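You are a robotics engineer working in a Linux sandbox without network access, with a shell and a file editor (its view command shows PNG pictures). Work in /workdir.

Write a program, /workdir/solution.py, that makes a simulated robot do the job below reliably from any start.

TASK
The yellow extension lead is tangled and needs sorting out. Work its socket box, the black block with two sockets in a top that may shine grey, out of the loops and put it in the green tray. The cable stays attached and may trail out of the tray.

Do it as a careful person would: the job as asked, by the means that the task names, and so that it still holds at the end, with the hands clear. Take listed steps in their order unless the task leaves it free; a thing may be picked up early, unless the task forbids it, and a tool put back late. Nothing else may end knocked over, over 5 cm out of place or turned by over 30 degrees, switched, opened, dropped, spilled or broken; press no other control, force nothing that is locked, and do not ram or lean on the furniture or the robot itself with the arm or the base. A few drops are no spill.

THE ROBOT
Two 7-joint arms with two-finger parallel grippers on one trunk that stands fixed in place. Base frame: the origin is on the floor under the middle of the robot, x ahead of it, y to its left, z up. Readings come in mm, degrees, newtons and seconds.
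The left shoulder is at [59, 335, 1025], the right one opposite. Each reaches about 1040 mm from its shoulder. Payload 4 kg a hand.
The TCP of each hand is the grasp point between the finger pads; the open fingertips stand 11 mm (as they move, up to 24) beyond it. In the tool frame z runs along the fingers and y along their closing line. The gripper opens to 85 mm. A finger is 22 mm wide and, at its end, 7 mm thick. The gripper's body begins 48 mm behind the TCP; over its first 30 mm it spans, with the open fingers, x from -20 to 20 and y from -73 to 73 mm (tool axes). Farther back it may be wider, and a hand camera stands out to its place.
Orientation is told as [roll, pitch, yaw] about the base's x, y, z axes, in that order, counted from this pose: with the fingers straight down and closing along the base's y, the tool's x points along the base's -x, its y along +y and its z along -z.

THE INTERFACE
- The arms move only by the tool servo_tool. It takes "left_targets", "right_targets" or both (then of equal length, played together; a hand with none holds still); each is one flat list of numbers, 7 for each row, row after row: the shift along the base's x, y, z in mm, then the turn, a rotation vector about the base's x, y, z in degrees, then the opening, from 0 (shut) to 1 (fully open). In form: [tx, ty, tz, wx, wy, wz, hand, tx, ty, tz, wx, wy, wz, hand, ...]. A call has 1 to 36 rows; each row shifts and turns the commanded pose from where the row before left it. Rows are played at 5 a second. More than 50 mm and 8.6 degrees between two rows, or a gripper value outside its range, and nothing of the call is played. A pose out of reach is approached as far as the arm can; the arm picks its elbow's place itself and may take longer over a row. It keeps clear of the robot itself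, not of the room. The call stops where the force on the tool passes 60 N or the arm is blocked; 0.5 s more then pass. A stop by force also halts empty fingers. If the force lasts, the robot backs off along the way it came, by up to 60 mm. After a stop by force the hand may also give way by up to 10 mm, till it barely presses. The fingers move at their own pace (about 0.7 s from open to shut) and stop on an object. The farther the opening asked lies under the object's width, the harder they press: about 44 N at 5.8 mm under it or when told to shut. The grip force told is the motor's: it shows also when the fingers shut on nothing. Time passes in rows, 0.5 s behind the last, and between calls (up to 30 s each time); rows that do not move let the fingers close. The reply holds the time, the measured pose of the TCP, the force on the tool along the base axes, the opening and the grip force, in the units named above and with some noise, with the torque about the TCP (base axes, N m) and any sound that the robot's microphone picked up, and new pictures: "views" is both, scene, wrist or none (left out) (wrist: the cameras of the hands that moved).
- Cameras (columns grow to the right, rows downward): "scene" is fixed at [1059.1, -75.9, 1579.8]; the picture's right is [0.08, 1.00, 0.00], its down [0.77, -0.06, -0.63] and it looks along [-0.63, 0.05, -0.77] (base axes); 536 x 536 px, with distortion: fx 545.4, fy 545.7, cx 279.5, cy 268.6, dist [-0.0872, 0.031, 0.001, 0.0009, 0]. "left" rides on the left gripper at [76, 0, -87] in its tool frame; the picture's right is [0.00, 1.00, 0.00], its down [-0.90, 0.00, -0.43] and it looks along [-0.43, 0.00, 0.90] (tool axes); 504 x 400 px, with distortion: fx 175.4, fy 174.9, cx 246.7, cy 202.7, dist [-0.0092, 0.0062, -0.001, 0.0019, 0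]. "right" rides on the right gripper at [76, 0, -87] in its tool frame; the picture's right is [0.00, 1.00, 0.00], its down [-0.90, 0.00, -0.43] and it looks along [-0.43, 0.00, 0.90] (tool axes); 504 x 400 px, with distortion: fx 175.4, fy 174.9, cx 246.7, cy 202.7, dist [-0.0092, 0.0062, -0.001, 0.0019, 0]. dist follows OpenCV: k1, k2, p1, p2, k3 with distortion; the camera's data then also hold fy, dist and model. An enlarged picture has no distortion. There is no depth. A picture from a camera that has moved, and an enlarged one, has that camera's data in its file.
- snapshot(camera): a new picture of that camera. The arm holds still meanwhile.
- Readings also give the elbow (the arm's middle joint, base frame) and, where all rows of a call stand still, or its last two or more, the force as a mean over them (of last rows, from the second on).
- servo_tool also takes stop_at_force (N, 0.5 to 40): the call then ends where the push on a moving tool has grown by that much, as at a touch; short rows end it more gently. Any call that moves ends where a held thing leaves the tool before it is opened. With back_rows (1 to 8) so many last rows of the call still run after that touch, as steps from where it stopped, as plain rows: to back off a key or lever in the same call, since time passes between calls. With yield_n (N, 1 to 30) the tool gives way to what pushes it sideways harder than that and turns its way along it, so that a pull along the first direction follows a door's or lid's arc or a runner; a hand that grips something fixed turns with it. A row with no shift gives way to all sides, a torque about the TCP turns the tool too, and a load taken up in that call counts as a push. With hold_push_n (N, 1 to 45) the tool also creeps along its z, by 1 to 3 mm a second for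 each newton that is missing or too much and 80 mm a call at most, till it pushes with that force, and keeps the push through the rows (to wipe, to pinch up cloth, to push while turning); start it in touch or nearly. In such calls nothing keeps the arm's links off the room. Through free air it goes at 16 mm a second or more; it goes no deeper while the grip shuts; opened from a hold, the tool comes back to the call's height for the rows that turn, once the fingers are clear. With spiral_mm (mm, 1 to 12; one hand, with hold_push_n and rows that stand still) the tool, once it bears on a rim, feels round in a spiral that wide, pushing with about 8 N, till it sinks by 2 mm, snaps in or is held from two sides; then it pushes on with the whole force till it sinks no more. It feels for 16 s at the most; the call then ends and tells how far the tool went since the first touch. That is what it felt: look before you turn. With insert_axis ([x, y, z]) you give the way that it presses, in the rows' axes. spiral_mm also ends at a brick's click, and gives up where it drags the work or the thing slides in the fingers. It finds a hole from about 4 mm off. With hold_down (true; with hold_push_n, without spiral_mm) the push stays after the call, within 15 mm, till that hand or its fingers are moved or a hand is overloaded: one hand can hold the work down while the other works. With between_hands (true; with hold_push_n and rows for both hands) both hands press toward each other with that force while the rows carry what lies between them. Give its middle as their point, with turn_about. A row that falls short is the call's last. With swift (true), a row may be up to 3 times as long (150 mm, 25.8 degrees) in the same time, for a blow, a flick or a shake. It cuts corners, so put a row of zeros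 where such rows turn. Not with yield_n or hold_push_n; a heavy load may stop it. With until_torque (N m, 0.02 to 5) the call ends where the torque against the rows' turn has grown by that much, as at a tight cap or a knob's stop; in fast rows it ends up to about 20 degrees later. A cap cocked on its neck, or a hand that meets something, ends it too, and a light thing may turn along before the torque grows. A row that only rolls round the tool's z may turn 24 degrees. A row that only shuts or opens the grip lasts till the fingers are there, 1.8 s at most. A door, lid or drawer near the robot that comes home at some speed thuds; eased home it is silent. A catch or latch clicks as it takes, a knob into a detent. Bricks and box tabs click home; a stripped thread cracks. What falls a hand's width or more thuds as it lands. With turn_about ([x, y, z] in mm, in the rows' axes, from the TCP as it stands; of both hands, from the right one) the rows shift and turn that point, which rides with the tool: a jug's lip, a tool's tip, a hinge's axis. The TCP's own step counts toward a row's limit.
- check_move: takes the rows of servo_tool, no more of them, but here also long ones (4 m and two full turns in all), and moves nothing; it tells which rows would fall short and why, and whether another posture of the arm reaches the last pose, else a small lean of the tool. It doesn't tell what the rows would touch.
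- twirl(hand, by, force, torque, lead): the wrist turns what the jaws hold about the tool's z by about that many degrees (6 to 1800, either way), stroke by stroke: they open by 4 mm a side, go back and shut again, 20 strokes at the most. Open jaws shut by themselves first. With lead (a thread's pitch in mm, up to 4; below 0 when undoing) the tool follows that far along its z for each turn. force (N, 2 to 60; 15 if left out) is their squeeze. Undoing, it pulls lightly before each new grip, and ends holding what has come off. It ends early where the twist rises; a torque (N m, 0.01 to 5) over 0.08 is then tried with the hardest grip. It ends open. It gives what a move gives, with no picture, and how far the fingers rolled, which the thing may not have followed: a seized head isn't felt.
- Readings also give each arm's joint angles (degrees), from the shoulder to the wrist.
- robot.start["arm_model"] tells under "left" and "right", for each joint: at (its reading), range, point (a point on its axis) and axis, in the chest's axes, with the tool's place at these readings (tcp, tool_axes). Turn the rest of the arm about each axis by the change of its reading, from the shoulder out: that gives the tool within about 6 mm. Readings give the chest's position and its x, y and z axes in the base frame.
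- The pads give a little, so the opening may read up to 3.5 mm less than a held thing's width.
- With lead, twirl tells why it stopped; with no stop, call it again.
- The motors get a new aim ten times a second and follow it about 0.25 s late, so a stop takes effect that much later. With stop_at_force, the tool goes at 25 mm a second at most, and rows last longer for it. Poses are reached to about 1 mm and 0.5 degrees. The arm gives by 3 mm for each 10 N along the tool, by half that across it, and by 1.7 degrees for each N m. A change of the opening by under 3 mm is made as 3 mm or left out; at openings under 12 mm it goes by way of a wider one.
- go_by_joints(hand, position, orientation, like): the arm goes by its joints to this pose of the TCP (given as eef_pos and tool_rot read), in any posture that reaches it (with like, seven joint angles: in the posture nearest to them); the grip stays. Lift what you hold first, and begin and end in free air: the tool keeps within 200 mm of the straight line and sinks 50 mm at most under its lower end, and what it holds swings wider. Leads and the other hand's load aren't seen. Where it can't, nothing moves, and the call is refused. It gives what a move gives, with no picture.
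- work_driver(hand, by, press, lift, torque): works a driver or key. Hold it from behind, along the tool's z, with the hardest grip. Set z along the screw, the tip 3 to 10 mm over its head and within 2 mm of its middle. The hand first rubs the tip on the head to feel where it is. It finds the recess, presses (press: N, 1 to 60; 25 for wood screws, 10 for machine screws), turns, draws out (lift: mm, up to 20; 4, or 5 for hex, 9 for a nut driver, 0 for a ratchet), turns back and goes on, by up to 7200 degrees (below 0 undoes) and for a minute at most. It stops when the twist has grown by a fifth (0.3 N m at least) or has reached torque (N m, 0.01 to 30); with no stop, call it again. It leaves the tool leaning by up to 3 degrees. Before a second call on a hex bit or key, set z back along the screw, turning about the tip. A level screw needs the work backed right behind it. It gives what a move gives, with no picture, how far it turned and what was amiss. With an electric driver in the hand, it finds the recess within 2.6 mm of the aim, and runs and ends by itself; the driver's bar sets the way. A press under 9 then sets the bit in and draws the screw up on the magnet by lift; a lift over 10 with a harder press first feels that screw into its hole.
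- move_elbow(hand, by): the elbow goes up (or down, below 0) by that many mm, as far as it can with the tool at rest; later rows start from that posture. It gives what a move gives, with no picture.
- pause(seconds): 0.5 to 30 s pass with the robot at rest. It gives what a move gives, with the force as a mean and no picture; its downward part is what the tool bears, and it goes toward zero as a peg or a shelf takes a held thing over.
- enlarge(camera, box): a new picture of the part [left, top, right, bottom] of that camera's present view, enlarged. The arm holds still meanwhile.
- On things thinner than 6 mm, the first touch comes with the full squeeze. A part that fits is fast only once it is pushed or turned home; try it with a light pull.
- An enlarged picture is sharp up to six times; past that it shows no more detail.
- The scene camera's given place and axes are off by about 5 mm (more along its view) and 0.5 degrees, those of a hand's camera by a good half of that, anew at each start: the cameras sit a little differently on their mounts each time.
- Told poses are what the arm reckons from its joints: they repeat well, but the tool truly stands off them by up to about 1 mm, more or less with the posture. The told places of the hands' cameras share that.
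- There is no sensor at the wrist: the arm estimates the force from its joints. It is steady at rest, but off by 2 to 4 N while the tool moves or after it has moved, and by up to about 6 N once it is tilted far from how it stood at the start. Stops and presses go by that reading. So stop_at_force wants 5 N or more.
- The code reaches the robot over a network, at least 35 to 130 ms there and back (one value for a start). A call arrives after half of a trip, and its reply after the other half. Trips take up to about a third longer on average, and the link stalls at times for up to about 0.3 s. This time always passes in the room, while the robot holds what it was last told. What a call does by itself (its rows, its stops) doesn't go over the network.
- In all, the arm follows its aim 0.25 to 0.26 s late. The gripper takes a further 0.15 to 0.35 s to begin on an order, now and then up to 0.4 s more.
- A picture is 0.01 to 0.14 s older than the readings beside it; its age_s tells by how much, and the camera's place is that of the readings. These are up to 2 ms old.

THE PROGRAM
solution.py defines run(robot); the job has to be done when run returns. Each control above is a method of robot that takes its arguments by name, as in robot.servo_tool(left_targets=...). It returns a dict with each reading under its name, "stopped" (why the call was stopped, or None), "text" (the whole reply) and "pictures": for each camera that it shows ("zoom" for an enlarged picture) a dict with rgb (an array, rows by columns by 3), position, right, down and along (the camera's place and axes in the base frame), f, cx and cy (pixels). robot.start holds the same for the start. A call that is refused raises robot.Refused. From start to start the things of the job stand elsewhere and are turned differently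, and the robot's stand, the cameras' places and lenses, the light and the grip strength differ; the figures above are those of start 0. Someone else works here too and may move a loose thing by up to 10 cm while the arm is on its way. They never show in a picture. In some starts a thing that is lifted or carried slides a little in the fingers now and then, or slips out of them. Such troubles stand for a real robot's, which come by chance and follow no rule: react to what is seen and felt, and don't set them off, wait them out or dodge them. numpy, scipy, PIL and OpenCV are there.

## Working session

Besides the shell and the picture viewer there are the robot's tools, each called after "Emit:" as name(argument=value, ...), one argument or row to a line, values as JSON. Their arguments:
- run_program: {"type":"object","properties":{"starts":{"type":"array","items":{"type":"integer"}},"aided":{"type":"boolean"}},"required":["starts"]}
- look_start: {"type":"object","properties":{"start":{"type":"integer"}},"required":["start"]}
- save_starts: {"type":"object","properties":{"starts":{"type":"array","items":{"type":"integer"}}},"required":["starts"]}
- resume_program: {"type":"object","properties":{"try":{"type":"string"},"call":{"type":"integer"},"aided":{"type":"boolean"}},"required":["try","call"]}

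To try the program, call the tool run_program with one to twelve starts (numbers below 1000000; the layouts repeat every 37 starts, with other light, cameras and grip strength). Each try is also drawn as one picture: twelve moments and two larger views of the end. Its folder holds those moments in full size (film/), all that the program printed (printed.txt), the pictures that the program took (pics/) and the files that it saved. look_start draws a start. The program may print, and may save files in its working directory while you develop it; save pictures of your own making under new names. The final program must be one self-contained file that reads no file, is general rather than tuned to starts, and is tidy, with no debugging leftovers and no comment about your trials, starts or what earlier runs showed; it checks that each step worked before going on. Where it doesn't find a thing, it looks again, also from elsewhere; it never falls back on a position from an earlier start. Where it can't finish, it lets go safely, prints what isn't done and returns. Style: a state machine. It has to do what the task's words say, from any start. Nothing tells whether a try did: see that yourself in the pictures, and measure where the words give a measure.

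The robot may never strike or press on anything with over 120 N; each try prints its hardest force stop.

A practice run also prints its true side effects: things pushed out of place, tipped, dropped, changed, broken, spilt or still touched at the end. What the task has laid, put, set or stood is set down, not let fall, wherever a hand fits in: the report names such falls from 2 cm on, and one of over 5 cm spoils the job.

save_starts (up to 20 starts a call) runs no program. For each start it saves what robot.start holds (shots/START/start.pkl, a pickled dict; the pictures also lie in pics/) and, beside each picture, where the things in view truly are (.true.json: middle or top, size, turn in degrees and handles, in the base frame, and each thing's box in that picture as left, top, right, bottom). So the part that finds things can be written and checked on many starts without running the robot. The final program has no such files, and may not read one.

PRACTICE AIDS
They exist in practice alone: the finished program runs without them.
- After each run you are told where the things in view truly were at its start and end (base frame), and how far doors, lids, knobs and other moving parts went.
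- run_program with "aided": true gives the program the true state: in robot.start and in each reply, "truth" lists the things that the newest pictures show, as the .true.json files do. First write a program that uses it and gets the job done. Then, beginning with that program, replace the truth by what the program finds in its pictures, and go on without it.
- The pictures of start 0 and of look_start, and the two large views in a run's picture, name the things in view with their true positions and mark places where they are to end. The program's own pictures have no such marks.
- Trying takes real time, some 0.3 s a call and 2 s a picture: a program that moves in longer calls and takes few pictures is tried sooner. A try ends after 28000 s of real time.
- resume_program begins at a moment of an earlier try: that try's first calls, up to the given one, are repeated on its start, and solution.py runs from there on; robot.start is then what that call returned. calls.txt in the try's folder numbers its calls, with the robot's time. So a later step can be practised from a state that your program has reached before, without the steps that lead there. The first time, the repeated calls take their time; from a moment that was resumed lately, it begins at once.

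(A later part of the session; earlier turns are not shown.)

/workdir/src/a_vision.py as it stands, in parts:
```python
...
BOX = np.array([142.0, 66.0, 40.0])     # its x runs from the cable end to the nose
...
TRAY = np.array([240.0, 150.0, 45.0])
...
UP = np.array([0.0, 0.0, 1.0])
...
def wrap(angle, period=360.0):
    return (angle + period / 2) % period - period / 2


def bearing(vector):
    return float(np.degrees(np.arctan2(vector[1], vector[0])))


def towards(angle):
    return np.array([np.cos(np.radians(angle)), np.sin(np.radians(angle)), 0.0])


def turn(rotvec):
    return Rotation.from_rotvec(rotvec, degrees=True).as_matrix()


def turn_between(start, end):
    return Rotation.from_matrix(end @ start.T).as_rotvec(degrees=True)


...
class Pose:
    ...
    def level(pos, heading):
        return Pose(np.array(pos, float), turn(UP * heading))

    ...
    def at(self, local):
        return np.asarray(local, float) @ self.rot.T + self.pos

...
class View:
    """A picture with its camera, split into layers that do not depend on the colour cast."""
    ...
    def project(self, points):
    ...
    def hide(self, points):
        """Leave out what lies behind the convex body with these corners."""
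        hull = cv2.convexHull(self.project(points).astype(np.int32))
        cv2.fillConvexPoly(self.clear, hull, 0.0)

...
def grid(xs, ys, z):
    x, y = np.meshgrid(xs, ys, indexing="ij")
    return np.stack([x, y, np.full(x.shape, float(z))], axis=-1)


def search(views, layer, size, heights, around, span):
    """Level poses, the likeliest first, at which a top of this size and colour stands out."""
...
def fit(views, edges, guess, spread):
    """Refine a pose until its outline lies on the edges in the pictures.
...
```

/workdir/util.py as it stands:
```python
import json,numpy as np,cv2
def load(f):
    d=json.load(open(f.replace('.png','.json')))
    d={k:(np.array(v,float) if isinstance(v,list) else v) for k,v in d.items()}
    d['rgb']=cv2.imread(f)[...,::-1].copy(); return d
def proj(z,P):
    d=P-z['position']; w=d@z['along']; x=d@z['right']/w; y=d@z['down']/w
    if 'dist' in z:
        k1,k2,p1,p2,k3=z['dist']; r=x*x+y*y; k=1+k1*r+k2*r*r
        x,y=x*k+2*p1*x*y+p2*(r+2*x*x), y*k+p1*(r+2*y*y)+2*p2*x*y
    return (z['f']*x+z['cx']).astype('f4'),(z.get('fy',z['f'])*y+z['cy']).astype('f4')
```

View /workdir/pics/m.png

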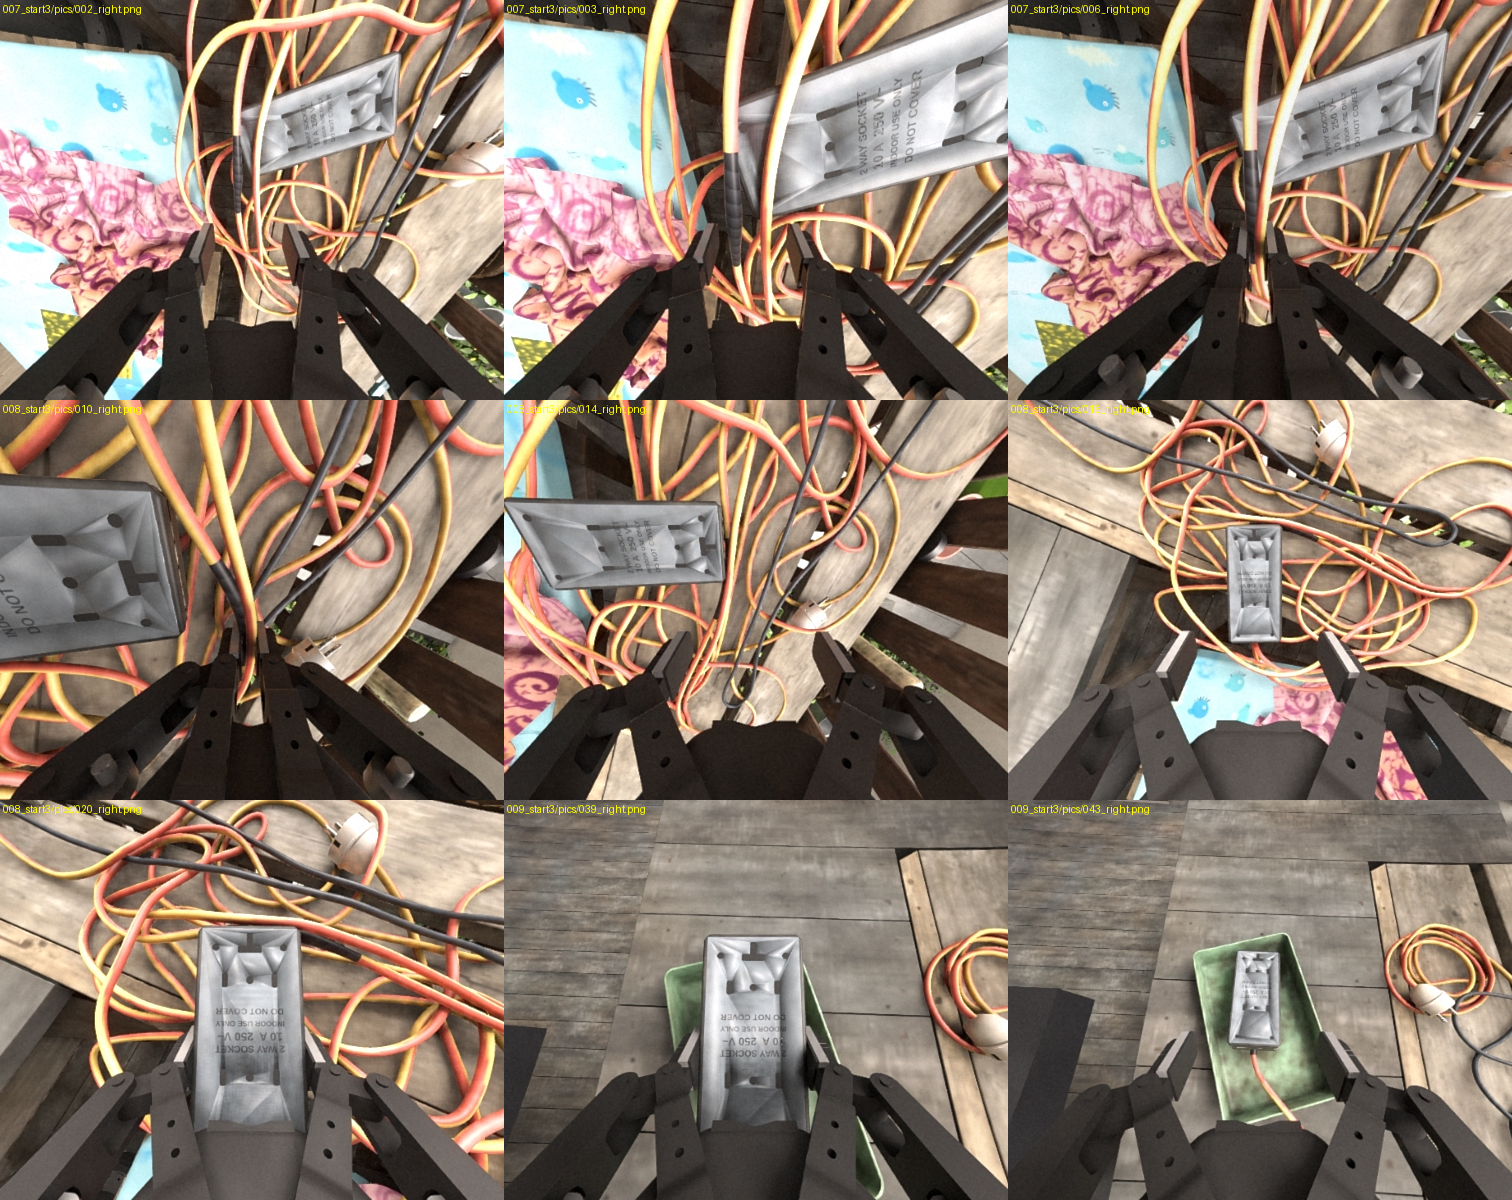

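```bash
cd /workdir && python - <<'E'
import pickle
for s in (0,10):
    st=pickle.load(open(f'shots/{s}/start.pkl','rb'))
    print({k:v for k,v in st.items() if k not in('pictures','arm_model','text')})
    print({k:v for k,v in st['pictures']['left'].items() if k!='rgb'})
print(st['arm_model'])
import json
for s in range(20):
    st=pickle.load(open(f'shots/{s}/start.pkl','rb'))
    T={t['name']:t for c in['scene','left','right'] for t in json.load(open(f'shots/{s}/pics/000_{c}.true.json'))['things']}
    print(s,T['black socket box']['centre'],T['pale green tray']['centre'],T['pale green tray']['yaw'],st['left_eef_pos'],st['right_eef_pos'],st['chest position'])
E
```

```text
{'stopped': None, 'clock': 0.0, 'left_eef_pos': [494.3, 225.5, 989.0], 'left_tool_rot': [0.0, 0.0, -0.1], 'left_ft_force': [0.0, 0.0, 0.0], 'left_ft_torque': [0.0, 0.0, 0.0], 'left_finger_gap': 85.1, 'left_finger_force': 0.1, 'left_joint angles': [-10.3, 25.7, -35.2, 89.4, 15.5, 69.9, 152.4], 'left_elbow': [234.9, 368.1, 1404.9], 'right_eef_pos': [471.5, -271.1, 1053.1], 'right_tool_rot': [0.0, 0.0, -0.1], 'right_ft_force': [0.0, 0.0, 0.0], 'right_ft_torque': [0.0, 0.0, 0.0], 'right_finger_gap': 85.1, 'right_finger_force': 0.1, 'right_joint angles': [-37.8, 34.8, -79.5, 86.1, 34.2, 87.2, 138.7], 'right_elbow': [239.0, -482.0, 1373.8], 'chest position': [-0.0, 0.0, 1024.7], 'chest axes': [[1.0, -0.0002, 0.0], [0.0002, 1.0, 0.0], [0.0, 0.0, 1.0]]}
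{'position': array([ 416.6,  225. , 1075.9]), 'right': array([0.001, 1.   , 0.   ]), 'down': array([ 0.9019, -0.001 ,  0.4319]), 'along': array([ 4.319e-01, -4.000e-04, -9.019e-01]), 'f': 175.4, 'cx': 246.7, 'cy': 202.7, 'fy': 174.9, 'dist': array([-0.0092,  0.0062, -0.001 ,  0.0019,  0.    ]), 'model': 'radial', 'age_s': 0.038}
{'stopped': None, 'clock': 0.0, 'left_eef_pos': [500.0, 212.3, 997.2], 'left_tool_rot': [0.0, 0.0, 0.0], 'left_ft_force': [0.0, 0.0, 0.0], 'left_ft_torque': [0.0, 0.0, 0.0], 'left_finger_gap': 85.3, 'left_finger_force': 0.0, 'left_joint angles': [-9.6, 27.0, -37.4, 86.6, 16.8, 72.1, 150.0], 'left_elbow': [244.1, 368.1, 1400.9], 'right_eef_pos': [299.5, -582.0, 1072.0], 'right_tool_rot': [0.0, 0.0, 0.1], 'right_ft_force': [0.0, 0.0, 0.0], 'right_ft_torque': [0.0, 0.0, 0.0], 'right_finger_gap': 85.3, 'right_finger_force': 0.1, 'right_joint angles': [-47.4, 5.4, -0.9, 96.0, 0.1, 78.6, -133.3], 'right_elbow': [83.1, -363.1, 1443.8], 'chest position': [-0.0, -0.1, 1024.7], 'chest axes': [[1.0, -0.0002, 0.0], [0.0002, 1.0, 0.0], [0.0, 0.0, 1.0]]}
{'position': array([ 422.7,  211.9, 1083.4]), 'right': array([ 4.e-04,  1.e+00, -9.e-04]), 'down': array([ 9.032e-01, -1.000e-04,  4.293e-01]), 'along': array([ 4.293e-01, -9.000e-04, -9.032e-01]), 'f': 175.4, 'cx': 246.7, 'cy': 202.7, 'fy': 174.9, 'dist': array([-0.0092,  0.0062, -0.001 ,  0.0019,  0.    ]), 'model': 'radial', 'age_s': 0.016}
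{'left': {'at': [-9.62, 27.0, -37.45, 86.65, 16.85, 72.08, 150.0], 'range': [[-175.0, 175.0], [-126.0, 126.0], [-175.0, 175.0], [2.0, 145.0], [-175.0, 175.0], [-117.0, 117.0], [-175.0, 175.0]], 'point': [[60.0, 330.0, -128.4], [59.1, 335.3, 0.0], [152.2, 357.5, 187.5], [243.8, 367.9, 376.7], [412.9, 263.2, 314.3], [500.1, 212.6, 281.7], [500.0, 212.4, 114.3]], 'axis': [[0.0, 0.0, -1.0], [-0.1672, 0.9859, 0.0], [0.4475, 0.0759, 0.891], [0.4015, 0.8733, -0.276], [0.8239, -0.476, -0.3076], [0.5002, 0.8659, -0.0003], [0.0, -0.0003, -1.0]], 'slides': [False, False, False, False, False, False, False], 'tcp': [500.0, 212.3, -27.8], 'tool_axes': [[-1.0, 0.0002, 0.0], [0.0002, 1.0, -0.0003], [0.0, -0.0003, -1.0]]}, 'right': {'at': [-47.42, 5.42, -0.85, 95.99, 0.08, 78.58, -133.33], 'range': [[-175.0, 175.0], [-126.0, 126.0], [-175.0, 175.0], [2.0, 145.0], [-175.0, 175.0], [-117.0, 117.0], [-175.0, 175.0]], 'point': [[60.0, -330.0, -128.4], [56.0, -333.6, 0.0], [64.8, -352.6, 209.4], [82.9, -362.8, 418.9], [228.0, -506.8, 377.7], [299.6, -582.1, 356.7], [299.7, -581.9, 189.2]], 'axis': [[0.0, 0.0, 1.0], [0.7363, 0.6767, 0.0], [-0.064, 0.0696, -0.9955], [0.7262, 0.6875, 0.0014], [-0.6741, 0.7116, 0.1979], [0.726, 0.6877, 0.0001], [-0.0002, 0.0001, 1.0]], 'slides': [False, False, False, False, False, False, False], 'tcp': [299.7, -582.0, 47.2], 'tool_axes': [[-1.0, -0.0021, -0.0002], [-0.0021, 1.0, -0.0001], [0.0002, -0.0001, -1.0]]}}
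0 [683.0, -224.0, 754.0] [424.0, 194.0, 742.0] -148.0 [494.3, 225.5, 989.0] [471.5, -271.1, 1053.1] [-0.0, 0.0, 1024.7]
1 [683.0, -224.0, 754.0] [421.0, 313.0, 742.0] 142.0 [533.9, 328.5, 989.9] [436.6, -144.5, 1083.1] [0.1, 0.1, 1024.7]
2 [733.0, -224.0, 754.0] [561.0, 144.0, 742.0] -102.0 [503.5, 203.5, 978.3] [461.9, -286.3, 1030.9] [0.1, -0.1, 1024.7]
3 [733.0, -224.0, 754.0] [474.0, 431.0, 742.0] -73.0 [533.4, 270.5, 1017.1] [523.4, -146.4, 1017.2] [-0.1, 0.1, 1024.9]
4 [733.0, -224.0, 754.0] [426.0, 379.0, 742.0] 125.0 [466.4, 279.3, 1048.1] [517.9, -163.5, 1023.0] [-0.0, -0.2, 1024.8]
5 [733.0, -224.0, 754.0] [472.0, 213.0, 742.0] -152.0 [492.8, 229.5, 1042.2] [410.3, -206.3, 1078.4] [0.0, -0.0, 1024.8]
6 [733.0, -224.0, 754.0] [454.0, 207.0, 742.0] 99.0 [429.2, 166.9, 1060.1] [513.0, -180.1, 1043.5] [0.0, 0.1, 1024.7]
7 [683.0, -224.0, 754.0] [322.0, 295.0, 742.0] -86.0 [481.5, 251.7, 1049.8] [436.5, -144.6, 1081.0] [-0.1, -0.1, 1024.9]
8 [733.0, -324.0, 754.0] [479.0, 309.0, 742.0] 76.0 [505.5, 199.2, 1038.2] [494.6, -224.9, 1022.3] [-0.0, 0.1, 1024.7]
9 [683.0, -224.0, 754.0] [526.0, 243.0, 742.0] -90.0 [494.1, 224.7, 978.9] [484.7, -245.9, 1052.8] [0.1, 0.1, 1024.8]
10 [733.0, -224.0, 754.0] [490.0, 167.0, 742.0] 148.0 [500.0, 212.3, 997.2] [299.5, -582.0, 1072.0] [-0.0, -0.1, 1024.7]
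11 [733.0, -224.0, 754.0] [464.0, 358.0, 742.0] 172.0 [545.3, 309.6, 993.8] [438.0, -616.5, 1009.7] [0.0, -0.2, 1024.9]
12 [733.0, -224.0, 754.0] [436.0, 145.0, 742.0] 11.0 [446.5, 110.0, 1062.5] [478.5, -258.3, 1070.4] [0.2, 0.1, 1024.6]
13 [733.0, -224.0, 754.0] [385.0, 353.0, 742.0] -72.0 [489.9, 233.4, 1048.9] [514.0, -178.3, 1013.0] [0.1, -0.1, 1024.8]
14 [683.0, -224.0, 754.0] [499.0, 267.0, 742.0] 3.0 [426.2, 172.6, 1071.8] [488.9, -237.1, 1039.7] [-0.1, 0.1, 1024.7]
15 [733.0, -224.0, 754.0] [431.0, 324.0, 742.0] 64.0 [491.6, 231.0, 1070.6] [526.4, -134.6, 1019.3] [0.0, 0.1, 1024.9]
16 [733.0, -224.0, 754.0] [525.0, 136.0, 742.0] 137.0 [499.0, 215.8, 1034.0] [471.1, -271.1, 1051.8] [-0.1, 0.2, 1024.8]
17 [733.0, -224.0, 754.0] [473.0, 129.0, 742.0] -49.0 [521.6, 153.6, 978.6] [533.9, -330.2, 1005.8] [-0.1, 0.0, 1024.7]
18 [683.0, -224.0, 754.0] [440.0, 184.0, 742.0] -96.0 [497.2, 219.5, 1059.9] [497.4, -218.6, 1027.6] [-0.1, -0.2, 1024.6]
19 [683.0, -274.0, 754.0] [329.0, 19.0, 742.0] -96.0 [374.4, 38.9, 1038.5] [452.4, -375.1, 1036.5] [-0.0, -0.1, 1024.8]
```

```bash
cd /workdir && cat > src/b_arms.py <<'E'


# ---------------------------------------------------------------- arms

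FULL_GAP = 85.0
WRIST_TO_TCP = 310.0
STRETCH = (300.0, 712.0)    # distances from shoulder to wrist at which an arm works well
LOOK_LEAN = 25.0            # at this lean a hand's camera looks straight down


def hand_pose(pos, facing, lean):
    """A hand with its camera toward `facing`, its fingers swung that way from straight down."""
    return Pose(np.array(pos, float), turn(UP * facing) @ turn([0, -lean, 0]) @ np.diag([1, -1, -1]))


def hand_shapes(gap):
    """Convex bodies, in the tool frame, that cover what a hand's camera sees of its gripper."""
    half, tip = gap / 2, 26 - gap * 0.14
    shapes = [[(x, y, z) for x, z in ((20, -48), (-20, -48), (38, -85)) for y in (-40, 40)]]
    for side in (-1, 1):
        shapes.append([(x, side * y, z) for x in (-12, 12) for y in (half - 1, half + 9)
                       for z in (-25, tip)])
        shapes.append([(x, side * y, z) for x in (-16, 20) for y, z in (
            (half, tip - 44), (half + 24, tip - 44), (55 + half / 2, -70), (70, -85), (15, -85))])
    return shapes


class Hand:
    """An arm with its gripper and camera."""

    def __init__(self, robot, name):
        self.robot, self.name = robot, name
        self.side = 1 if name == "left" else -1
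        start = robot.start
        chest = Pose(np.array(start["chest position"]), np.array(start["chest axes"]).T)
        self.shoulder = chest.at(start["arm_model"][name]["point"][1])
        self.opening = FULL_GAP
        self.read(start)

    def read(self, reply):
        angles = Rotation.from_euler("xyz", reply[self.name + "_tool_rot"], degrees=True)
        self.pose = Pose(np.array(reply[self.name + "_eef_pos"], float),
                         angles.as_matrix() @ np.diag([-1, 1, -1]))
        self.gap = reply[self.name + "_finger_gap"]
        self.force = np.array(reply[self.name + "_ft_force"])
        self.roll = -self.side * reply[self.name + "_joint angles"][6]
        self.stopped = reply["stopped"]
        self.pictures = reply.get("pictures", {})

    def view(self):
        view = View(self.pictures[self.name])
        for shape in hand_shapes(self.gap):
            view.hide(self.pose.at(shape))
        return view

    def stretch(self, pose):
        return np.linalg.norm(pose.at([0, 0, -WRIST_TO_TCP]) - self.shoulder)

    def twist(self, pose):
        """How far the camera is turned from facing outward; the last joint turns about as far."""
        return wrap(pose.heading - bearing(pose.pos - self.shoulder))

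    def reaches(self, pose):
        return STRETCH[0] < self.stretch(pose) < STRETCH[1] and abs(self.twist(pose)) < 120

    def eased(self, pose):
        """The pose, leaned toward the shoulder as far as the arm's reach demands."""
        axis = towards(bearing(pose.pos - self.shoulder) - 90)
        leaned = [Pose(pose.pos, turn(axis * lean) @ pose.rot) for lean in range(0, 41, 2)]
        return next((each for each in leaned if self.stretch(each) < STRETCH[1]), leaned[-1])

    def rows(self, goals, step):
        """Servo rows through the poses, turning the way round that the last joint allows."""
        rows, start, roll = [], self.pose, self.roll
        for goal in goals:
            swing = wrap(bearing(goal.pos - self.shoulder) - bearing(start.pos - self.shoulder))
            rough = self.twist(goal) - roll + swing
            spin = rough + wrap(goal.heading - start.heading - rough)
            tip = turn_between(start.rot, turn(-UP * spin) @ goal.rot)
            shift = goal.pos - start.pos
            count = int(max(np.linalg.norm(shift) / step, (abs(spin) + np.linalg.norm(tip)) / 8.4)) + 1
            rots = [turn(UP * spin * share) @ turn(tip * share) for share in np.linspace(0, 1, count + 1)]
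            rows += [[*shift / count, *turn_between(before, after), self.opening / FULL_GAP]
                     for before, after in zip(rots, rots[1:])]
            start, roll = goal, self.twist(goal)
        return rows

    def play(self, rows, **options):
        options[self.name + "_targets"] = np.ravel(rows).tolist()
        self.read(self.robot.servo_tool(**options))

    def move(self, *goals, opening=None, step=45.0, **options):
        """Go through the poses with at most `step` mm to a row; tell whether the last was reached."""
        if opening is not None:
            self.opening = opening
        rows = self.rows(goals, step)
        for first in range(0, len(rows), 36):
            self.play(rows[first:first + 36], **options)
            if self.stopped:
                return False
        return (np.linalg.norm(goals[-1].pos - self.pose.pos) < 6
                and np.linalg.norm(turn_between(self.pose.rot, goals[-1].rot)) < 4)

    def jaws(self, opening):
        self.opening = opening
        self.play([[0, 0, 0, 0, 0, 0, opening / FULL_GAP]] * 2)

    def look(self):
        self.pictures = self.robot.snapshot(camera=self.name)["pictures"]
        return self.view()

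    def park(self):
        """Open the hand and swing it out to the side, at the height of its shoulder."""
        rest = hand_pose(self.shoulder + towards(50 * self.side) * 400, 50 * self.side, 0)
        if np.linalg.norm(rest.pos - self.pose.pos) > 20:
            self.move(rest, opening=FULL_GAP)
E
cat > t2.py <<'E'
import pickle
exec(open('src/a_vision.py').read()); exec(open('src/b_arms.py').read())
from util import load
out=[]
for f,pos,rpy,gap in [('runs/008_start3/pics/016_right.png',[668.9, -251.1, 870.6], [0.1, 25.1, -157.5],85),('runs/008_start3/pics/020_right.png',[707.6, -234.1, 759.6], [-0.2, 40.1, -157.0],66),('runs/007_start3/pics/002_right.png',[681.8, -302.7, 859.1], [-0.3, 0.2, -85.1],51),('runs/007_start3/pics/006_right.png',[684.5, -301.0, 824.9], [0.2, -0.3, -85.2],9)]:
    p=load(f); v=View(p); t=Pose(np.array(pos),Rotation.from_euler('xyz',rpy,degrees=True).as_matrix()@np.diag([-1,1,-1]))
    for s in hand_shapes(gap): v.hide(t.at(s))
    im=p['rgb'][...,::-1].astype(float); im[v.clear==0]=im[v.clear==0]*0.8+[90,0,0]; out.append(im)
cv2.imwrite('pics/m.png',np.vstack([np.hstack(out[:2]),np.hstack(out[2:])]).clip(0,255).astype('u1'))
E
python t2.py
```

```text
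(no output)
```

View /workdir/pics/m.png

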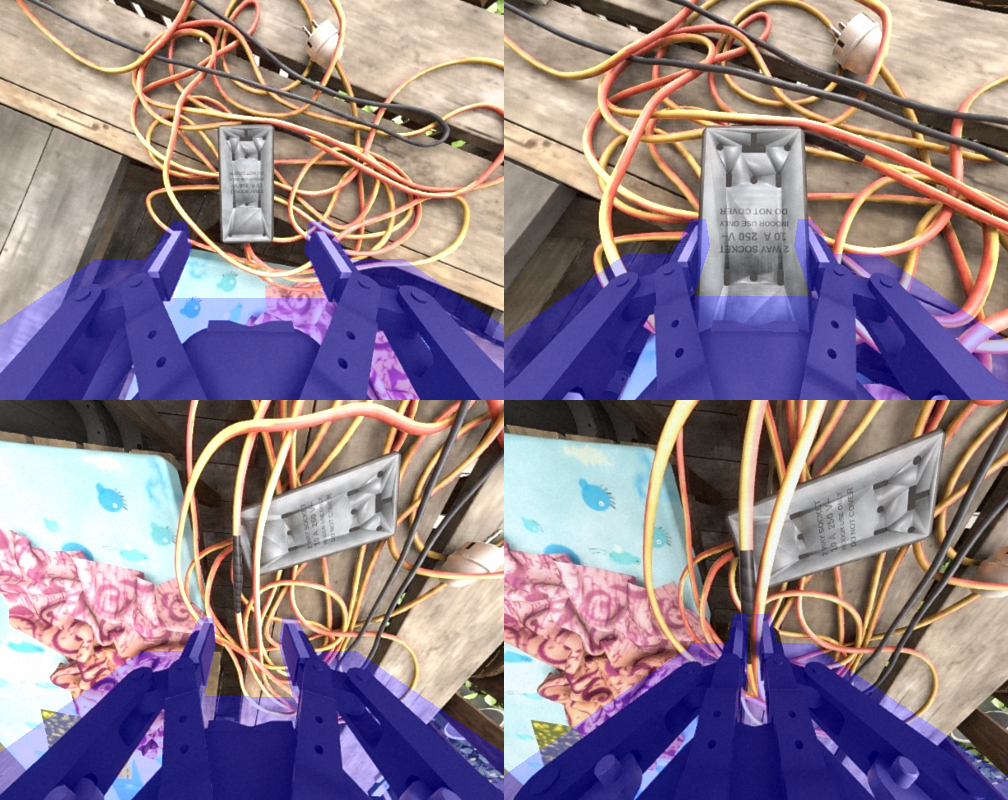

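```bash
cd /workdir && cat > src/z_harness.py <<'E'


# ================= practice harness (never part of the final file)
import pickle as _pickle, time as _time


class _Spy:
    def __init__(self, robot):
        self._r, self.start, self.Refused = robot, robot.start, robot.Refused
        self.log, self.T = [("start", {}, robot.start)], {}
        self._note("start", {}, robot.start)

    def _note(self, name, kw, r):
        hands = [h for h in ("left", "right") if h + "_targets" in kw]
        for h in hands:
            print("   #%d t=%s" % (len(self.log) - 1, r["clock"]), h[0], *[np.round(r[h + k]).astype(int).tolist() for k in ("_eef_pos", "_tool_rot", "_ft_force")],
                  r[h + "_finger_gap"], np.round(r[h + "_joint angles"]).astype(int).tolist(), (r["stopped"] or "")[:110])
        for l in r["text"].split("\n"):
            if "out of reach" in l or "sound" in l.lower() or "heard" in l: print("   !!", l[:200])
        for t in r.get("truth", []):
            o = self.T.get(t["name"])
            if ("box" in t["name"] or "tray" in t["name"]) and (o is None or any(o.get(k) != t.get(k) for k in ("centre", "yaw", "tilt"))):
                print("        T", t["name"][-4:], t["centre"], round(wrap(t.get("yaw") + 180)), t.get("tilt"))
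            self.T[t["name"]] = t

    def __getattr__(self, name):
        def call(**kw):
            r = getattr(self._r, name)(**kw)
            self.log.append((name, kw, r))
            self._note(name, kw, r)
            return r
        return call


_run = run


def run(robot):
    spy = _Spy(robot)
    try:
        _run(spy)
    finally:
        _pickle.dump(spy.log, open("log.pkl", "wb"))
E
cat > src/x_collect.py <<'E'

def run(robot):
    hands=[Hand(robot,n) for n in ("right","left")]
    V=[View(robot.start["pictures"]["scene"])]+[h.view() for h in hands]
    c=search(V,'green',TRAY,np.arange(640,900,25),(550,0),650)
    p,sc=fit(V,tray_edges,c[0],[10,10,15,0,0,6])
    b=search(V,'grey',BOX,p.pos[2]-22+np.array([40,60]),(550,0),650)[0]
    h=hands[0]; hands[1].park()
    f=bearing(b.pos-h.shoulder); fr=Pose.level(b.pos,f)
    for off in ((-150,40,120),(-70,-60,110),(0,45,110)):
        h.move(hand_pose(fr.at(off),f,25),views='wrist')
    robot.snapshot(camera='scene')
E
cat src/a_vision.py src/b_arms.py src/x_collect.py src/z_harness.py > solution.py
```

```text
(no output)
```

Emit:
run_program(
  starts=[0,1,2,5,7,8,10,11,12,16,17,19],
  aided=true,
)

```text
start 0: the program ran to its end; ended at 15 s after 5 calls; force stops 0; side effects: none; picture: runs/011_start0/film.png
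truly, at the start (base frame, mm): black socket box middle [683.0, -224.0, 754.0], turned -157.0 degrees; pale green tray middle [424.0, 194.0, 742.0], turned -148.0 degrees; cream plug of the power strip middle [686.0, 465.0, 743.0], turned -139.0 degrees; long orange lead middle [722.0, -283.0, 730.0]; white power strip middle [841.0, 217.0, 740.0], turned -82.0 degrees; grey and orange lead of the power strip middle [845.0, 282.0, 735.0]
truly, at the end (base frame, mm): black socket box middle [683.0, -224.0, 754.0], turned -157.0 degrees; pale green tray middle [424.0, 194.0, 742.0], turned -148.0 degrees; long orange lead middle [722.0, -283.0, 730.0]; white plug of the long lead middle [880.0, -246.0, 745.0], turned -28.0 degrees; white power strip middle [841.0, 217.0, 740.0], turned -82.0 degrees; piece of coconut husk middle [1055.0, -381.0, 704.0], turned -90.0 degrees
        T  box [683.0, -224.0, 754.0] 23 178
        T tray [424.0, 194.0, 742.0] 32 0
   #1 t=7.6 l [315, 643, 1026] [0, 0, -130] [2, -3, 0] 85.1 [-37, 14, 18, 94, -5, 72, 6] 
   #2 t=12.9 r [541, -211, 864] [0, 25, -170] [1, 1, 1] 85.1 [15, 26, 0, 119, 12, 10, -17] 
   #3 t=14.1 r [636, -296, 854] [0, 25, -170] [1, 1, 1] 85.1 [-7, 36, -12, 103, 12, 18, -2] 
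   #4 t=15.3 r [688, -181, 854] [0, 25, -170] [1, 0, -1] 85.1 [12, 42, -4, 89, 12, 25, -14]

start 1: the program ran to its end; ended at 16 s after 5 calls; force stops 0; side effects: none; picture: runs/011_start1/film.png
truly, at the start (base frame, mm): black socket box middle [683.0, -224.0, 754.0], turned -157.0 degrees; pale green tray middle [421.0, 313.0, 742.0], turned 142.0 degrees; cream plug of the power strip middle [686.0, 465.0, 743.0], turned -139.0 degrees; grey and orange lead of the power strip middle [845.0, 282.0, 735.0]; white power strip middle [841.0, 217.0, 740.0], turned -82.0 degrees
truly, at the end (base frame, mm): black socket box middle [683.0, -224.0, 754.0], turned -157.0 degrees; pale green tray middle [421.0, 313.0, 742.0], turned 142.0 degrees; long orange lead middle [722.0, -283.0, 730.0]; white plug of the long lead middle [880.0, -246.0, 745.0], turned -28.0 degrees; white power strip middle [841.0, 217.0, 740.0], turned -82.0 degrees; piece of coconut husk middle [1055.0, -381.0, 704.0], turned -90.0 degrees
        T  box [683.0, -224.0, 754.0] 23 178
        T tray [421.0, 313.0, 742.0] -38 0
   #1 t=7.6 l [313, 642, 1023] [0, 0, -130] [1, 0, 1] 85.0 [-75, 17, -32, 93, 10, 72, -8] 
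   #2 t=13.0 r [535, -213, 862] [0, 25, -170] [1, 2, 1] 85.0 [23, 26, 10, 121, -16, 9, 11] 
   #3 t=14.3 r [631, -296, 852] [0, 25, -170] [1, 0, 1] 85.0 [2, 34, 0, 105, -15, 16, 22] 
   #4 t=15.5 r [683, -181, 852] [0, 25, -170] [0, -1, 1] 85.0 [22, 41, 12, 91, -13, 24, 6]

start 2: the program ran to its end; ended at 15 s after 5 calls; force stops 0; side effects: none; picture: runs/011_start2/film.png
truly, at the start (base frame, mm): black socket box middle [733.0, -224.0, 754.0], turned -157.0 degrees; pale green tray middle [561.0, 144.0, 742.0], turned -102.0 degrees; tool drawer middle [453.0, 294.0, 606.0], slid to 0.0 (shut 0.0, open 260.0); cream plug of the power strip middle [736.0, 465.0, 743.0], turned -139.0 degrees; long orange lead middle [772.0, -283.0, 730.0]
truly, at the end (base frame, mm): black socket box middle [733.0, -224.0, 754.0], turned -157.0 degrees; pale green tray middle [561.0, 144.0, 742.0], turned -102.0 degrees; long orange lead middle [772.0, -283.0, 730.0]; white plug of the long lead middle [930.0, -246.0, 745.0], turned -28.0 degrees; roll of black tape middle [1105.0, -86.0, 705.0], turned -90.0 degrees; piece of coconut husk middle [1105.0, -381.0, 704.0], turned -90.0 degrees; white power strip middle [891.0, 217.0, 740.0], turned -82.0 degrees
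truly, parts that move: tool drawer slides from 0 (shut) to 260 (open) mm: 0 at the start, 0 to 0 on the way, 0 at the end
        T  box [733.0, -224.0, 754.0] 23 178
        T tray [561.0, 144.0, 742.0] 78 0
   #1 t=7.7 l [316, 641, 1026] [0, 0, -130] [2, -1, 0] 85.3 [-36, 14, 20, 94, -5, 72, 6] 
   #2 t=13.1 r [602, -212, 865] [0, 25, -172] [1, -1, 0] 85.3 [10, 32, -5, 108, 17, 16, -21] 
   #3 t=14.2 r [694, -299, 855] [0, 24, -172] [2, -1, 0] 85.3 [-7, 41, -14, 91, 16, 25, -6] 
   #4 t=15.4 r [748, -185, 856] [0, 25, -171] [3, 0, -1] 85.3 [7, 48, -11, 75, 18, 33, -16]

start 5: the program ran to its end; ended at 16 s after 5 calls; force stops 0; side effects: none; picture: runs/011_start5/film.png
truly, at the start (base frame, mm): black socket box middle [733.0, -224.0, 754.0], turned -157.0 degrees; pale green tray middle [472.0, 213.0, 742.0], turned -152.0 degrees; tool drawer middle [453.0, 294.0, 606.0], slid to 0.0 (shut 0.0, open 260.0)
truly, at the end (base frame, mm): black socket box middle [733.0, -224.0, 754.0], turned -157.0 degrees; pale green tray middle [472.0, 213.0, 742.0], turned -152.0 degrees; long orange lead middle [772.0, -283.0, 730.0]; white plug of the long lead middle [930.0, -246.0, 745.0], turned -28.0 degrees; roll of black tape middle [1105.0, -86.0, 705.0], turned -90.0 degrees; piece of coconut husk middle [1105.0, -381.0, 704.0], turned -90.0 degrees; white power strip middle [891.0, 217.0, 740.0], turned -82.0 degrees
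truly, parts that move: tool drawer slides from 0 (shut) to 260 (open) mm: 0 at the start, 0 to 0 on the way, 0 at the end
        T  box [733.0, -224.0, 754.0] 23 178
        T tray [472.0, 213.0, 742.0] 28 0
   #1 t=7.7 l [317, 642, 1025] [0, 0, -130] [0, 1, 1] 85.1 [-31, 15, 25, 94, -7, 72, 8] 
   #2 t=13.3 r [596, -214, 860] [0, 25, -171] [0, -3, 0] 85.1 [15, 31, 3, 110, 2, 14, -7] 
   #3 t=14.4 r [689, -299, 849] [0, 25, -171] [0, -4, -1] 85.1 [-3, 41, -6, 93, 2, 22, 6] 
   #4 t=15.9 r [743, -186, 850] [0, 25, -171] [1, -4, -2] 85.1 [13, 47, 1, 78, 3, 30, -6]

start 7: the program ran to its end; ended at 15 s after 5 calls; force stops 0; side effects: none; picture: runs/011_start7/film.png
truly, at the start (base frame, mm): black socket box middle [683.0, -224.0, 754.0], turned -157.0 degrees; pale green tray middle [322.0, 295.0, 742.0], turned -86.0 degrees; cream plug of the power strip middle [686.0, 465.0, 743.0], turned -139.0 degrees
truly, at the end (base frame, mm): black socket box middle [683.0, -224.0, 754.0], turned -157.0 degrees; pale green tray middle [322.0, 295.0, 742.0], turned -86.0 degrees; long orange lead middle [722.0, -283.0, 730.0]; white plug of the long lead middle [880.0, -246.0, 745.0], turned -28.0 degrees; roll of black tape middle [1055.0, -86.0, 705.0], turned -90.0 degrees; white power strip middle [841.0, 217.0, 740.0], turned -82.0 degrees
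        T  box [683.0, -224.0, 754.0] 23 178
        T tray [322.0, 295.0, 742.0] 94 0
   #1 t=7.4 l [316, 641, 1024] [0, 0, -130] [1, -1, 1] 85.3 [-49, 14, 2, 94, -1, 72, 2] 
   #2 t=12.8 r [530, -207, 879] [0, 25, -170] [0, -1, -1] 85.3 [24, 23, 11, 120, -12, 12, 7] 
   #3 t=14.1 r [627, -291, 870] [0, 24, -169] [0, 0, 1] 85.3 [2, 32, 1, 104, -13, 20, 20] 
   #4 t=15.3 r [677, -176, 870] [0, 25, -170] [0, 0, 0] 85.3 [22, 39, 11, 92, -11, 25, 4]

start 8: the program ran to its end; ended at 16 s after 5 calls; force stops 0; side effects: none; picture: runs/011_start8/film.png
truly, at the start (base frame, mm): black socket box middle [733.0, -324.0, 754.0], turned -157.0 degrees; pale green tray middle [479.0, 309.0, 742.0], turned 76.0 degrees; cream plug of the power strip middle [736.0, 365.0, 743.0], turned -139.0 degrees; long orange lead middle [772.0, -383.0, 730.0]
truly, at the end (base frame, mm): black socket box middle [733.0, -324.0, 754.0], turned -157.0 degrees; pale green tray middle [479.0, 309.0, 742.0], turned 76.0 degrees; long orange lead middle [772.0, -383.0, 730.0]; white plug of the long lead middle [930.0, -346.0, 745.0], turned -28.0 degrees; white power strip middle [890.0, 117.0, 740.0], turned -82.0 degrees
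        T  box [733.0, -324.0, 754.0] 23 178
        T tray [479.0, 309.0, 742.0] -104 0
   #1 t=7.5 l [315, 642, 1024] [0, 0, -130] [2, -2, -2] 85.3 [-40, 14, 14, 94, -4, 72, 5] 
   #2 t=13.1 r [600, -282, 873] [0, 25, -179] [-1, -2, -1] 85.3 [10, 29, 6, 110, -4, 16, -1] 
   #3 t=14.4 r [682, -382, 861] [0, 25, -179] [0, -2, -1] 85.3 [-8, 39, -2, 94, -4, 22, 11] 
   #4 t=15.6 r [750, -276, 861] [0, 25, -179] [0, -3, -1] 85.3 [8, 46, 5, 79, -4, 31, -2]

start 10: the program ran to its end; ended at 16 s after 5 calls; force stops 0; side effects: none; picture: runs/011_start10/film.png
truly, at the start (base frame, mm): black socket box middle [733.0, -224.0, 754.0], turned -157.0 degrees; pale green tray middle [490.0, 167.0, 742.0], turned 148.0 degrees; tool drawer middle [453.0, 294.0, 606.0], slid to 0.0 (shut 0.0, open 260.0); cream plug of the power strip middle [736.0, 465.0, 743.0], turned -139.0 degrees
truly, at the end (base frame, mm): black socket box middle [733.0, -224.0, 754.0], turned -157.0 degrees; pale green tray middle [490.0, 167.0, 742.0], turned 148.0 degrees; long orange lead middle [772.0, -283.0, 730.0]; white plug of the long lead middle [930.0, -246.0, 745.0], turned -28.0 degrees; piece of coconut husk middle [1105.0, -381.0, 704.0], turned -90.0 degrees; white power strip middle [891.0, 217.0, 740.0], turned -82.0 degrees
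truly, parts that move: tool drawer slides from 0 (shut) to 260 (open) mm: 0 at the start, 0 to 0 on the way, 0 at the end
        T  box [733.0, -224.0, 754.0] 23 178
        T tray [490.0, 167.0, 742.0] -32 0
   #1 t=7.9 l [315, 641, 1025] [0, 0, -130] [0, -2, 0] 85.3 [-38, 14, 16, 94, -4, 72, 5] 
   #2 t=13.8 r [596, -212, 867] [0, 25, -172] [-1, 1, 0] 85.3 [-12, 37, -38, 108, 61, 28, -59] 
   #3 t=14.9 r [690, -301, 856] [0, 25, -171] [-1, 1, -1] 85.3 [-25, 49, -45, 91, 56, 35, -35] 
   #4 t=16.2 r [743, -185, 857] [0, 25, -172] [0, 2, 0] 85.3 [-8, 54, -42, 76, 55, 43, -41]

start 11: the program ran to its end; ended at 14 s after 5 calls; force stops 0; side effects: none; picture: runs/011_start11/film.png
truly, at the start (base frame, mm): black socket box middle [733.0, -224.0, 754.0], turned -157.0 degrees; pale green tray middle [464.0, 358.0, 742.0], turned 172.0 degrees; cream plug of the power strip middle [736.0, 465.0, 743.0], turned -139.0 degrees; grey and orange lead of the power strip middle [895.0, 282.0, 735.0]; white power strip middle [891.0, 217.0, 740.0], turned -82.0 degrees
truly, at the end (base frame, mm): black socket box middle [733.0, -224.0, 754.0], turned -157.0 degrees; pale green tray middle [464.0, 358.0, 742.0], turned 172.0 degrees; long orange lead middle [772.0, -283.0, 730.0]; white plug of the long lead middle [930.0, -246.0, 745.0], turned -28.0 degrees; round paint brush middle [1103.0, -228.0, 689.0], turned -90.0 degrees; roll of black tape middle [1105.0, -86.0, 705.0], turned -90.0 degrees; piece of coconut husk middle [1105.0, -381.0, 704.0], turned -90.0 degrees; white power strip middle [891.0, 217.0, 740.0], turned -82.0 degrees
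        T  box [733.0, -224.0, 754.0] 23 178
        T tray [464.0, 358.0, 742.0] -8 0
   #1 t=5.2 l [319, 641, 1024] [0, 0, -130] [0, -2, 0] 85.2 [-34, 15, 22, 94, -6, 72, 7] 
   #2 t=11.1 r [602, -216, 862] [0, 25, -172] [1, 0, 1] 85.2 [-3, 34, -24, 108, 48, 21, -47] 
   #3 t=12.2 r [694, -304, 850] [0, 25, -172] [0, 0, 1] 85.2 [-20, 46, -34, 91, 45, 29, -28] 
   #4 t=14.2 r [750, -192, 851] [0, 25, -172] [0, 0, 2] 85.2 [-4, 52, -31, 75, 43, 38, -33]

start 12: the program ran to its end; ended at 16 s after 5 calls; force stops 0; side effects: none; picture: runs/011_start12/film.png
truly, at the start (base frame, mm): black socket box middle [733.0, -224.0, 754.0], turned -157.0 degrees; pale green tray middle [436.0, 145.0, 742.0], turned 11.0 degrees
truly, at the end (base frame, mm): black socket box middle [733.0, -224.0, 754.0], turned -157.0 degrees; pale green tray middle [436.0, 145.0, 742.0], turned 11.0 degrees; long orange lead middle [772.0, -283.0, 730.0]; white plug of the long lead middle [930.0, -246.0, 745.0], turned -28.0 degrees; roll of black tape middle [1105.0, -86.0, 705.0], turned -90.0 degrees; piece of coconut husk middle [1105.0, -381.0, 704.0], turned -90.0 degrees; white power strip middle [891.0, 217.0, 740.0], turned -82.0 degrees
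        T  box [733.0, -224.0, 754.0] 23 178
        T tray [436.0, 145.0, 742.0] -169 0
   #1 t=7.5 l [318, 643, 1023] [0, 0, -130] [1, 1, 0] 85.0 [-31, 15, 26, 94, -7, 72, 8] 
   #2 t=12.8 r [601, -213, 862] [0, 25, -172] [0, -2, -1] 85.0 [13, 32, 0, 108, 8, 15, -12] 
   #3 t=14.0 r [694, -300, 851] [0, 25, -171] [-1, 0, -1] 85.0 [-5, 41, -10, 91, 8, 23, 2] 
   #4 t=15.9 r [748, -187, 854] [0, 25, -172] [0, 1, -1] 85.0 [10, 48, -4, 76, 10, 31, -11]

start 16: the program ran to its end; ended at 17 s after 5 calls; force stops 0; side effects: none; picture: runs/011_start16/film.png
truly, at the start (base frame, mm): black socket box middle [733.0, -224.0, 754.0], turned -157.0 degrees; pale green tray middle [525.0, 136.0, 742.0], turned 137.0 degrees; tool drawer middle [453.0, 294.0, 606.0], slid to 0.0 (shut 0.0, open 260.0); long orange lead middle [772.0, -283.0, 730.0]
truly, at the end (base frame, mm): black socket box middle [733.0, -224.0, 754.0], turned -157.0 degrees; pale green tray middle [525.0, 136.0, 742.0], turned 137.0 degrees; long orange lead middle [772.0, -283.0, 730.0]; white plug of the long lead middle [930.0, -246.0, 745.0], turned -28.0 degrees; round paint brush middle [1103.0, -228.0, 689.0], turned -90.0 degrees; roll of black tape middle [1105.0, -86.0, 705.0], turned -90.0 degrees; white power strip middle [891.0, 217.0, 740.0], turned -82.0 degrees; piece of coconut husk middle [1105.0, -381.0, 704.0], turned -90.0 degrees
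truly, parts that move: tool drawer slides from 0 (shut) to 260 (open) mm: 0 at the start, 0 to 0 on the way, 0 at the end
        T  box [733.0, -224.0, 754.0] 23 178
        T tray [525.0, 136.0, 742.0] -43 0
   #1 t=7.8 l [317, 642, 1026] [0, 0, -130] [2, 2, 2] 85.2 [-40, 14, 14, 94, -4, 72, 5] 
   #2 t=13.2 r [586, -213, 867] [0, 25, -172] [-1, -2, 1] 85.2 [12, 30, -3, 111, 13, 14, -17] 
   #3 t=15.1 r [680, -299, 856] [0, 25, -171] [0, -3, -1] 85.2 [-6, 40, -12, 94, 12, 22, -3] 
   #4 t=16.4 r [733, -184, 855] [0, 25, -171] [0, -2, 1] 85.2 [10, 46, -6, 79, 12, 30, -13]

start 17: the program ran to its end; ended at 16 s after 5 calls; force stops 0; side effects: none; picture: runs/011_start17/film.png
truly, at the start (base frame, mm): black socket box middle [733.0, -224.0, 754.0], turned -157.0 degrees; pale green tray middle [473.0, 129.0, 742.0], turned -49.0 degrees; long orange lead middle [772.0, -283.0, 730.0]; tool drawer middle [453.0, 294.0, 606.0], slid to 0.0 (shut 0.0, open 260.0); white power strip middle [891.0, 217.0, 740.0], turned -82.0 degrees; cream plug of the power strip middle [736.0, 465.0, 743.0], turned -139.0 degrees
truly, at the end (base frame, mm): black socket box middle [733.0, -224.0, 754.0], turned -157.0 degrees; pale green tray middle [473.0, 129.0, 742.0], turned -49.0 degrees; long orange lead middle [772.0, -283.0, 730.0]; white plug of the long lead middle [930.0, -246.0, 745.0], turned -28.0 degrees; roll of black tape middle [1105.0, -86.0, 705.0], turned -90.0 degrees; white power strip middle [891.0, 217.0, 740.0], turned -82.0 degrees; piece of coconut husk middle [1105.0, -381.0, 704.0], turned -90.0 degrees
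truly, parts that move: tool drawer slides from 0 (shut) to 260 (open) mm: 0 at the start, 0 to 0 on the way, 0 at the end
        T  box [733.0, -224.0, 754.0] 23 178
        T tray [473.0, 129.0, 742.0] 131 0
   #1 t=7.7 l [317, 641, 1024] [0, 0, -130] [0, 2, -4] 85.1 [-31, 15, 25, 94, -7, 72, 8] 
   #2 t=13.2 r [597, -205, 867] [0, 25, -170] [2, 0, 2] 85.1 [14, 31, 1, 108, 6, 16, -10] 
   #3 t=14.4 r [691, -290, 855] [0, 25, -171] [2, -1, 2] 85.1 [-3, 40, -8, 92, 5, 23, 3] 
   #4 t=15.6 r [742, -176, 856] [0, 25, -171] [1, -2, 2] 85.1 [13, 47, -1, 77, 6, 31, -8]

start 19: the program ran to its end; ended at 17 s after 5 calls; force stops 0; side effects: none; picture: runs/011_start19/film.png
truly, at the start (base frame, mm): black socket box middle [683.0, -274.0, 754.0], turned -157.0 degrees; pale green tray middle [329.0, 19.0, 742.0], turned -96.0 degrees; long orange lead middle [722.0, -333.0, 730.0]
truly, at the end (base frame, mm): black socket box middle [683.0, -274.0, 754.0], turned -157.0 degrees; pale green tray middle [329.0, 19.0, 742.0], turned -96.0 degrees; long orange lead middle [722.0, -333.0, 730.0]; white plug of the long lead middle [880.0, -296.0, 745.0], turned -28.0 degrees; roll of black tape middle [1055.0, -136.0, 705.0], turned -90.0 degrees; white power strip middle [840.0, 167.0, 740.0], turned -82.0 degrees
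        T  box [683.0, -274.0, 754.0] 23 178
        T tray [329.0, 19.0, 742.0] 84 0
   #1 t=7.7 l [319, 641, 1025] [0, 0, -130] [0, 0, -1] 85.1 [-28, 16, 30, 94, -8, 73, 8] 
   #2 t=13.3 r [537, -257, 859] [0, 25, -175] [1, 0, 1] 85.1 [11, 26, 1, 122, 13, 8, -17] 
   #3 t=14.5 r [626, -351, 848] [0, 25, -176] [-1, 1, 0] 85.1 [-13, 35, -12, 106, 13, 15, -4] 
   #4 t=16.5 r [687, -240, 849] [0, 25, -176] [0, 1, 0] 85.1 [6, 41, -4, 93, 12, 22, -14]
```

```bash
cd /workdir && cat > off.py <<'E'
import pickle,glob,time,sys
for f in sorted(glob.glob('src/[a-d]_*.py')): exec(open(f).read())
class Fake:
    def __init__(s,r): s.start=r
def hview(log,i,name='right'):
    h=Hand(Fake(log[0][2]),name); h.read(log[i][2]); return h.view()
def truth(log,i,key):
    o=None
    for _,_,r in log[:i+1]:
        for t in r.get('truth',[]):
            if key in t['name']: o=t
    return o
def ortho(view,rgb,pose,z,U=(-130,130),V=(-80,80)):
    g=pose.at(grid(np.arange(*U),np.arange(*V),z)); return cv2.remap(rgb,view.project(g),None,cv2.INTER_LINEAR)[::-1,::-1]
E
cat > t3.py <<'E'
exec(open('off.py').read())
rows=[]
for d in sorted(glob.glob('runs/011_*')):
    log=pickle.load(open(d+'/log.pkl','rb'))
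    V=[hview(log,i) for i in (2,3,4)]
    b=truth(log,4,'box'); t0=time.time()
    c=search(V,'grey',BOX,np.arange(735,816,10),b['centre'],220)
    p,sc=fit(V,box_edges,c[0],[6,6,8,4,4,5])
    print(d[9:],len(c),(c[0].pos-b['centre']).round(),'fit',(p.pos-b['centre']).round(1),round(wrap(p.heading-b['yaw'],180),1),round(p.tilt,1),round(sc,2),round(time.time()-t0,1),[round(fit(V,box_edges,q,[6,6,8,4,4,5])[1],2) for q in c[1:4]])
    ims=[ortho(v,log[i][2]['pictures']['right']['rgb'][...,::-1].copy(),p,20) for v,i in zip(V,(2,3,4))]
    for im in ims: cv2.rectangle(im,(80-33,130-71),(80+33,130+71),(0,255,0),1)
    rows.append(np.hstack(ims))
cv2.imwrite('pics/m.png',np.vstack([np.hstack(rows[i:i+3]) for i in range(0,12,3)]))
E
python t3.py
```

```text
start0 7 [ 5.  0. -9.] fit [-1.4 -2.8  2.7] 0.0 3.3 0.81 0.5 [0.51, 0.42, 0.4]Traceback (most recent call last):
  File "/workdir/t3.py", line 11, in <module>
    for im in ims: cv2.rectangle(im,(80-33,130-71),(80+33,130+71),(0,255,0),1)
                   ~~~~~~~~~~~~~^^^^^^^^^^^^^^^^^^^^^^^^^^^^^^^^^^^^^^^^^^^^^^
cv2.error: OpenCV(4.12.0) :-1: error: (-5:Bad argument) in function 'rectangle'
> Overload resolution failed:
>  - Layout of the output array img is incompatible with cv::Mat
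>  - Layout of the output array img is incompatible with cv::Mat
>  - Expected Ptr<cv::UMat> for argument 'img'
>  - Expected Ptr<cv::UMat> for argument 'img'
```

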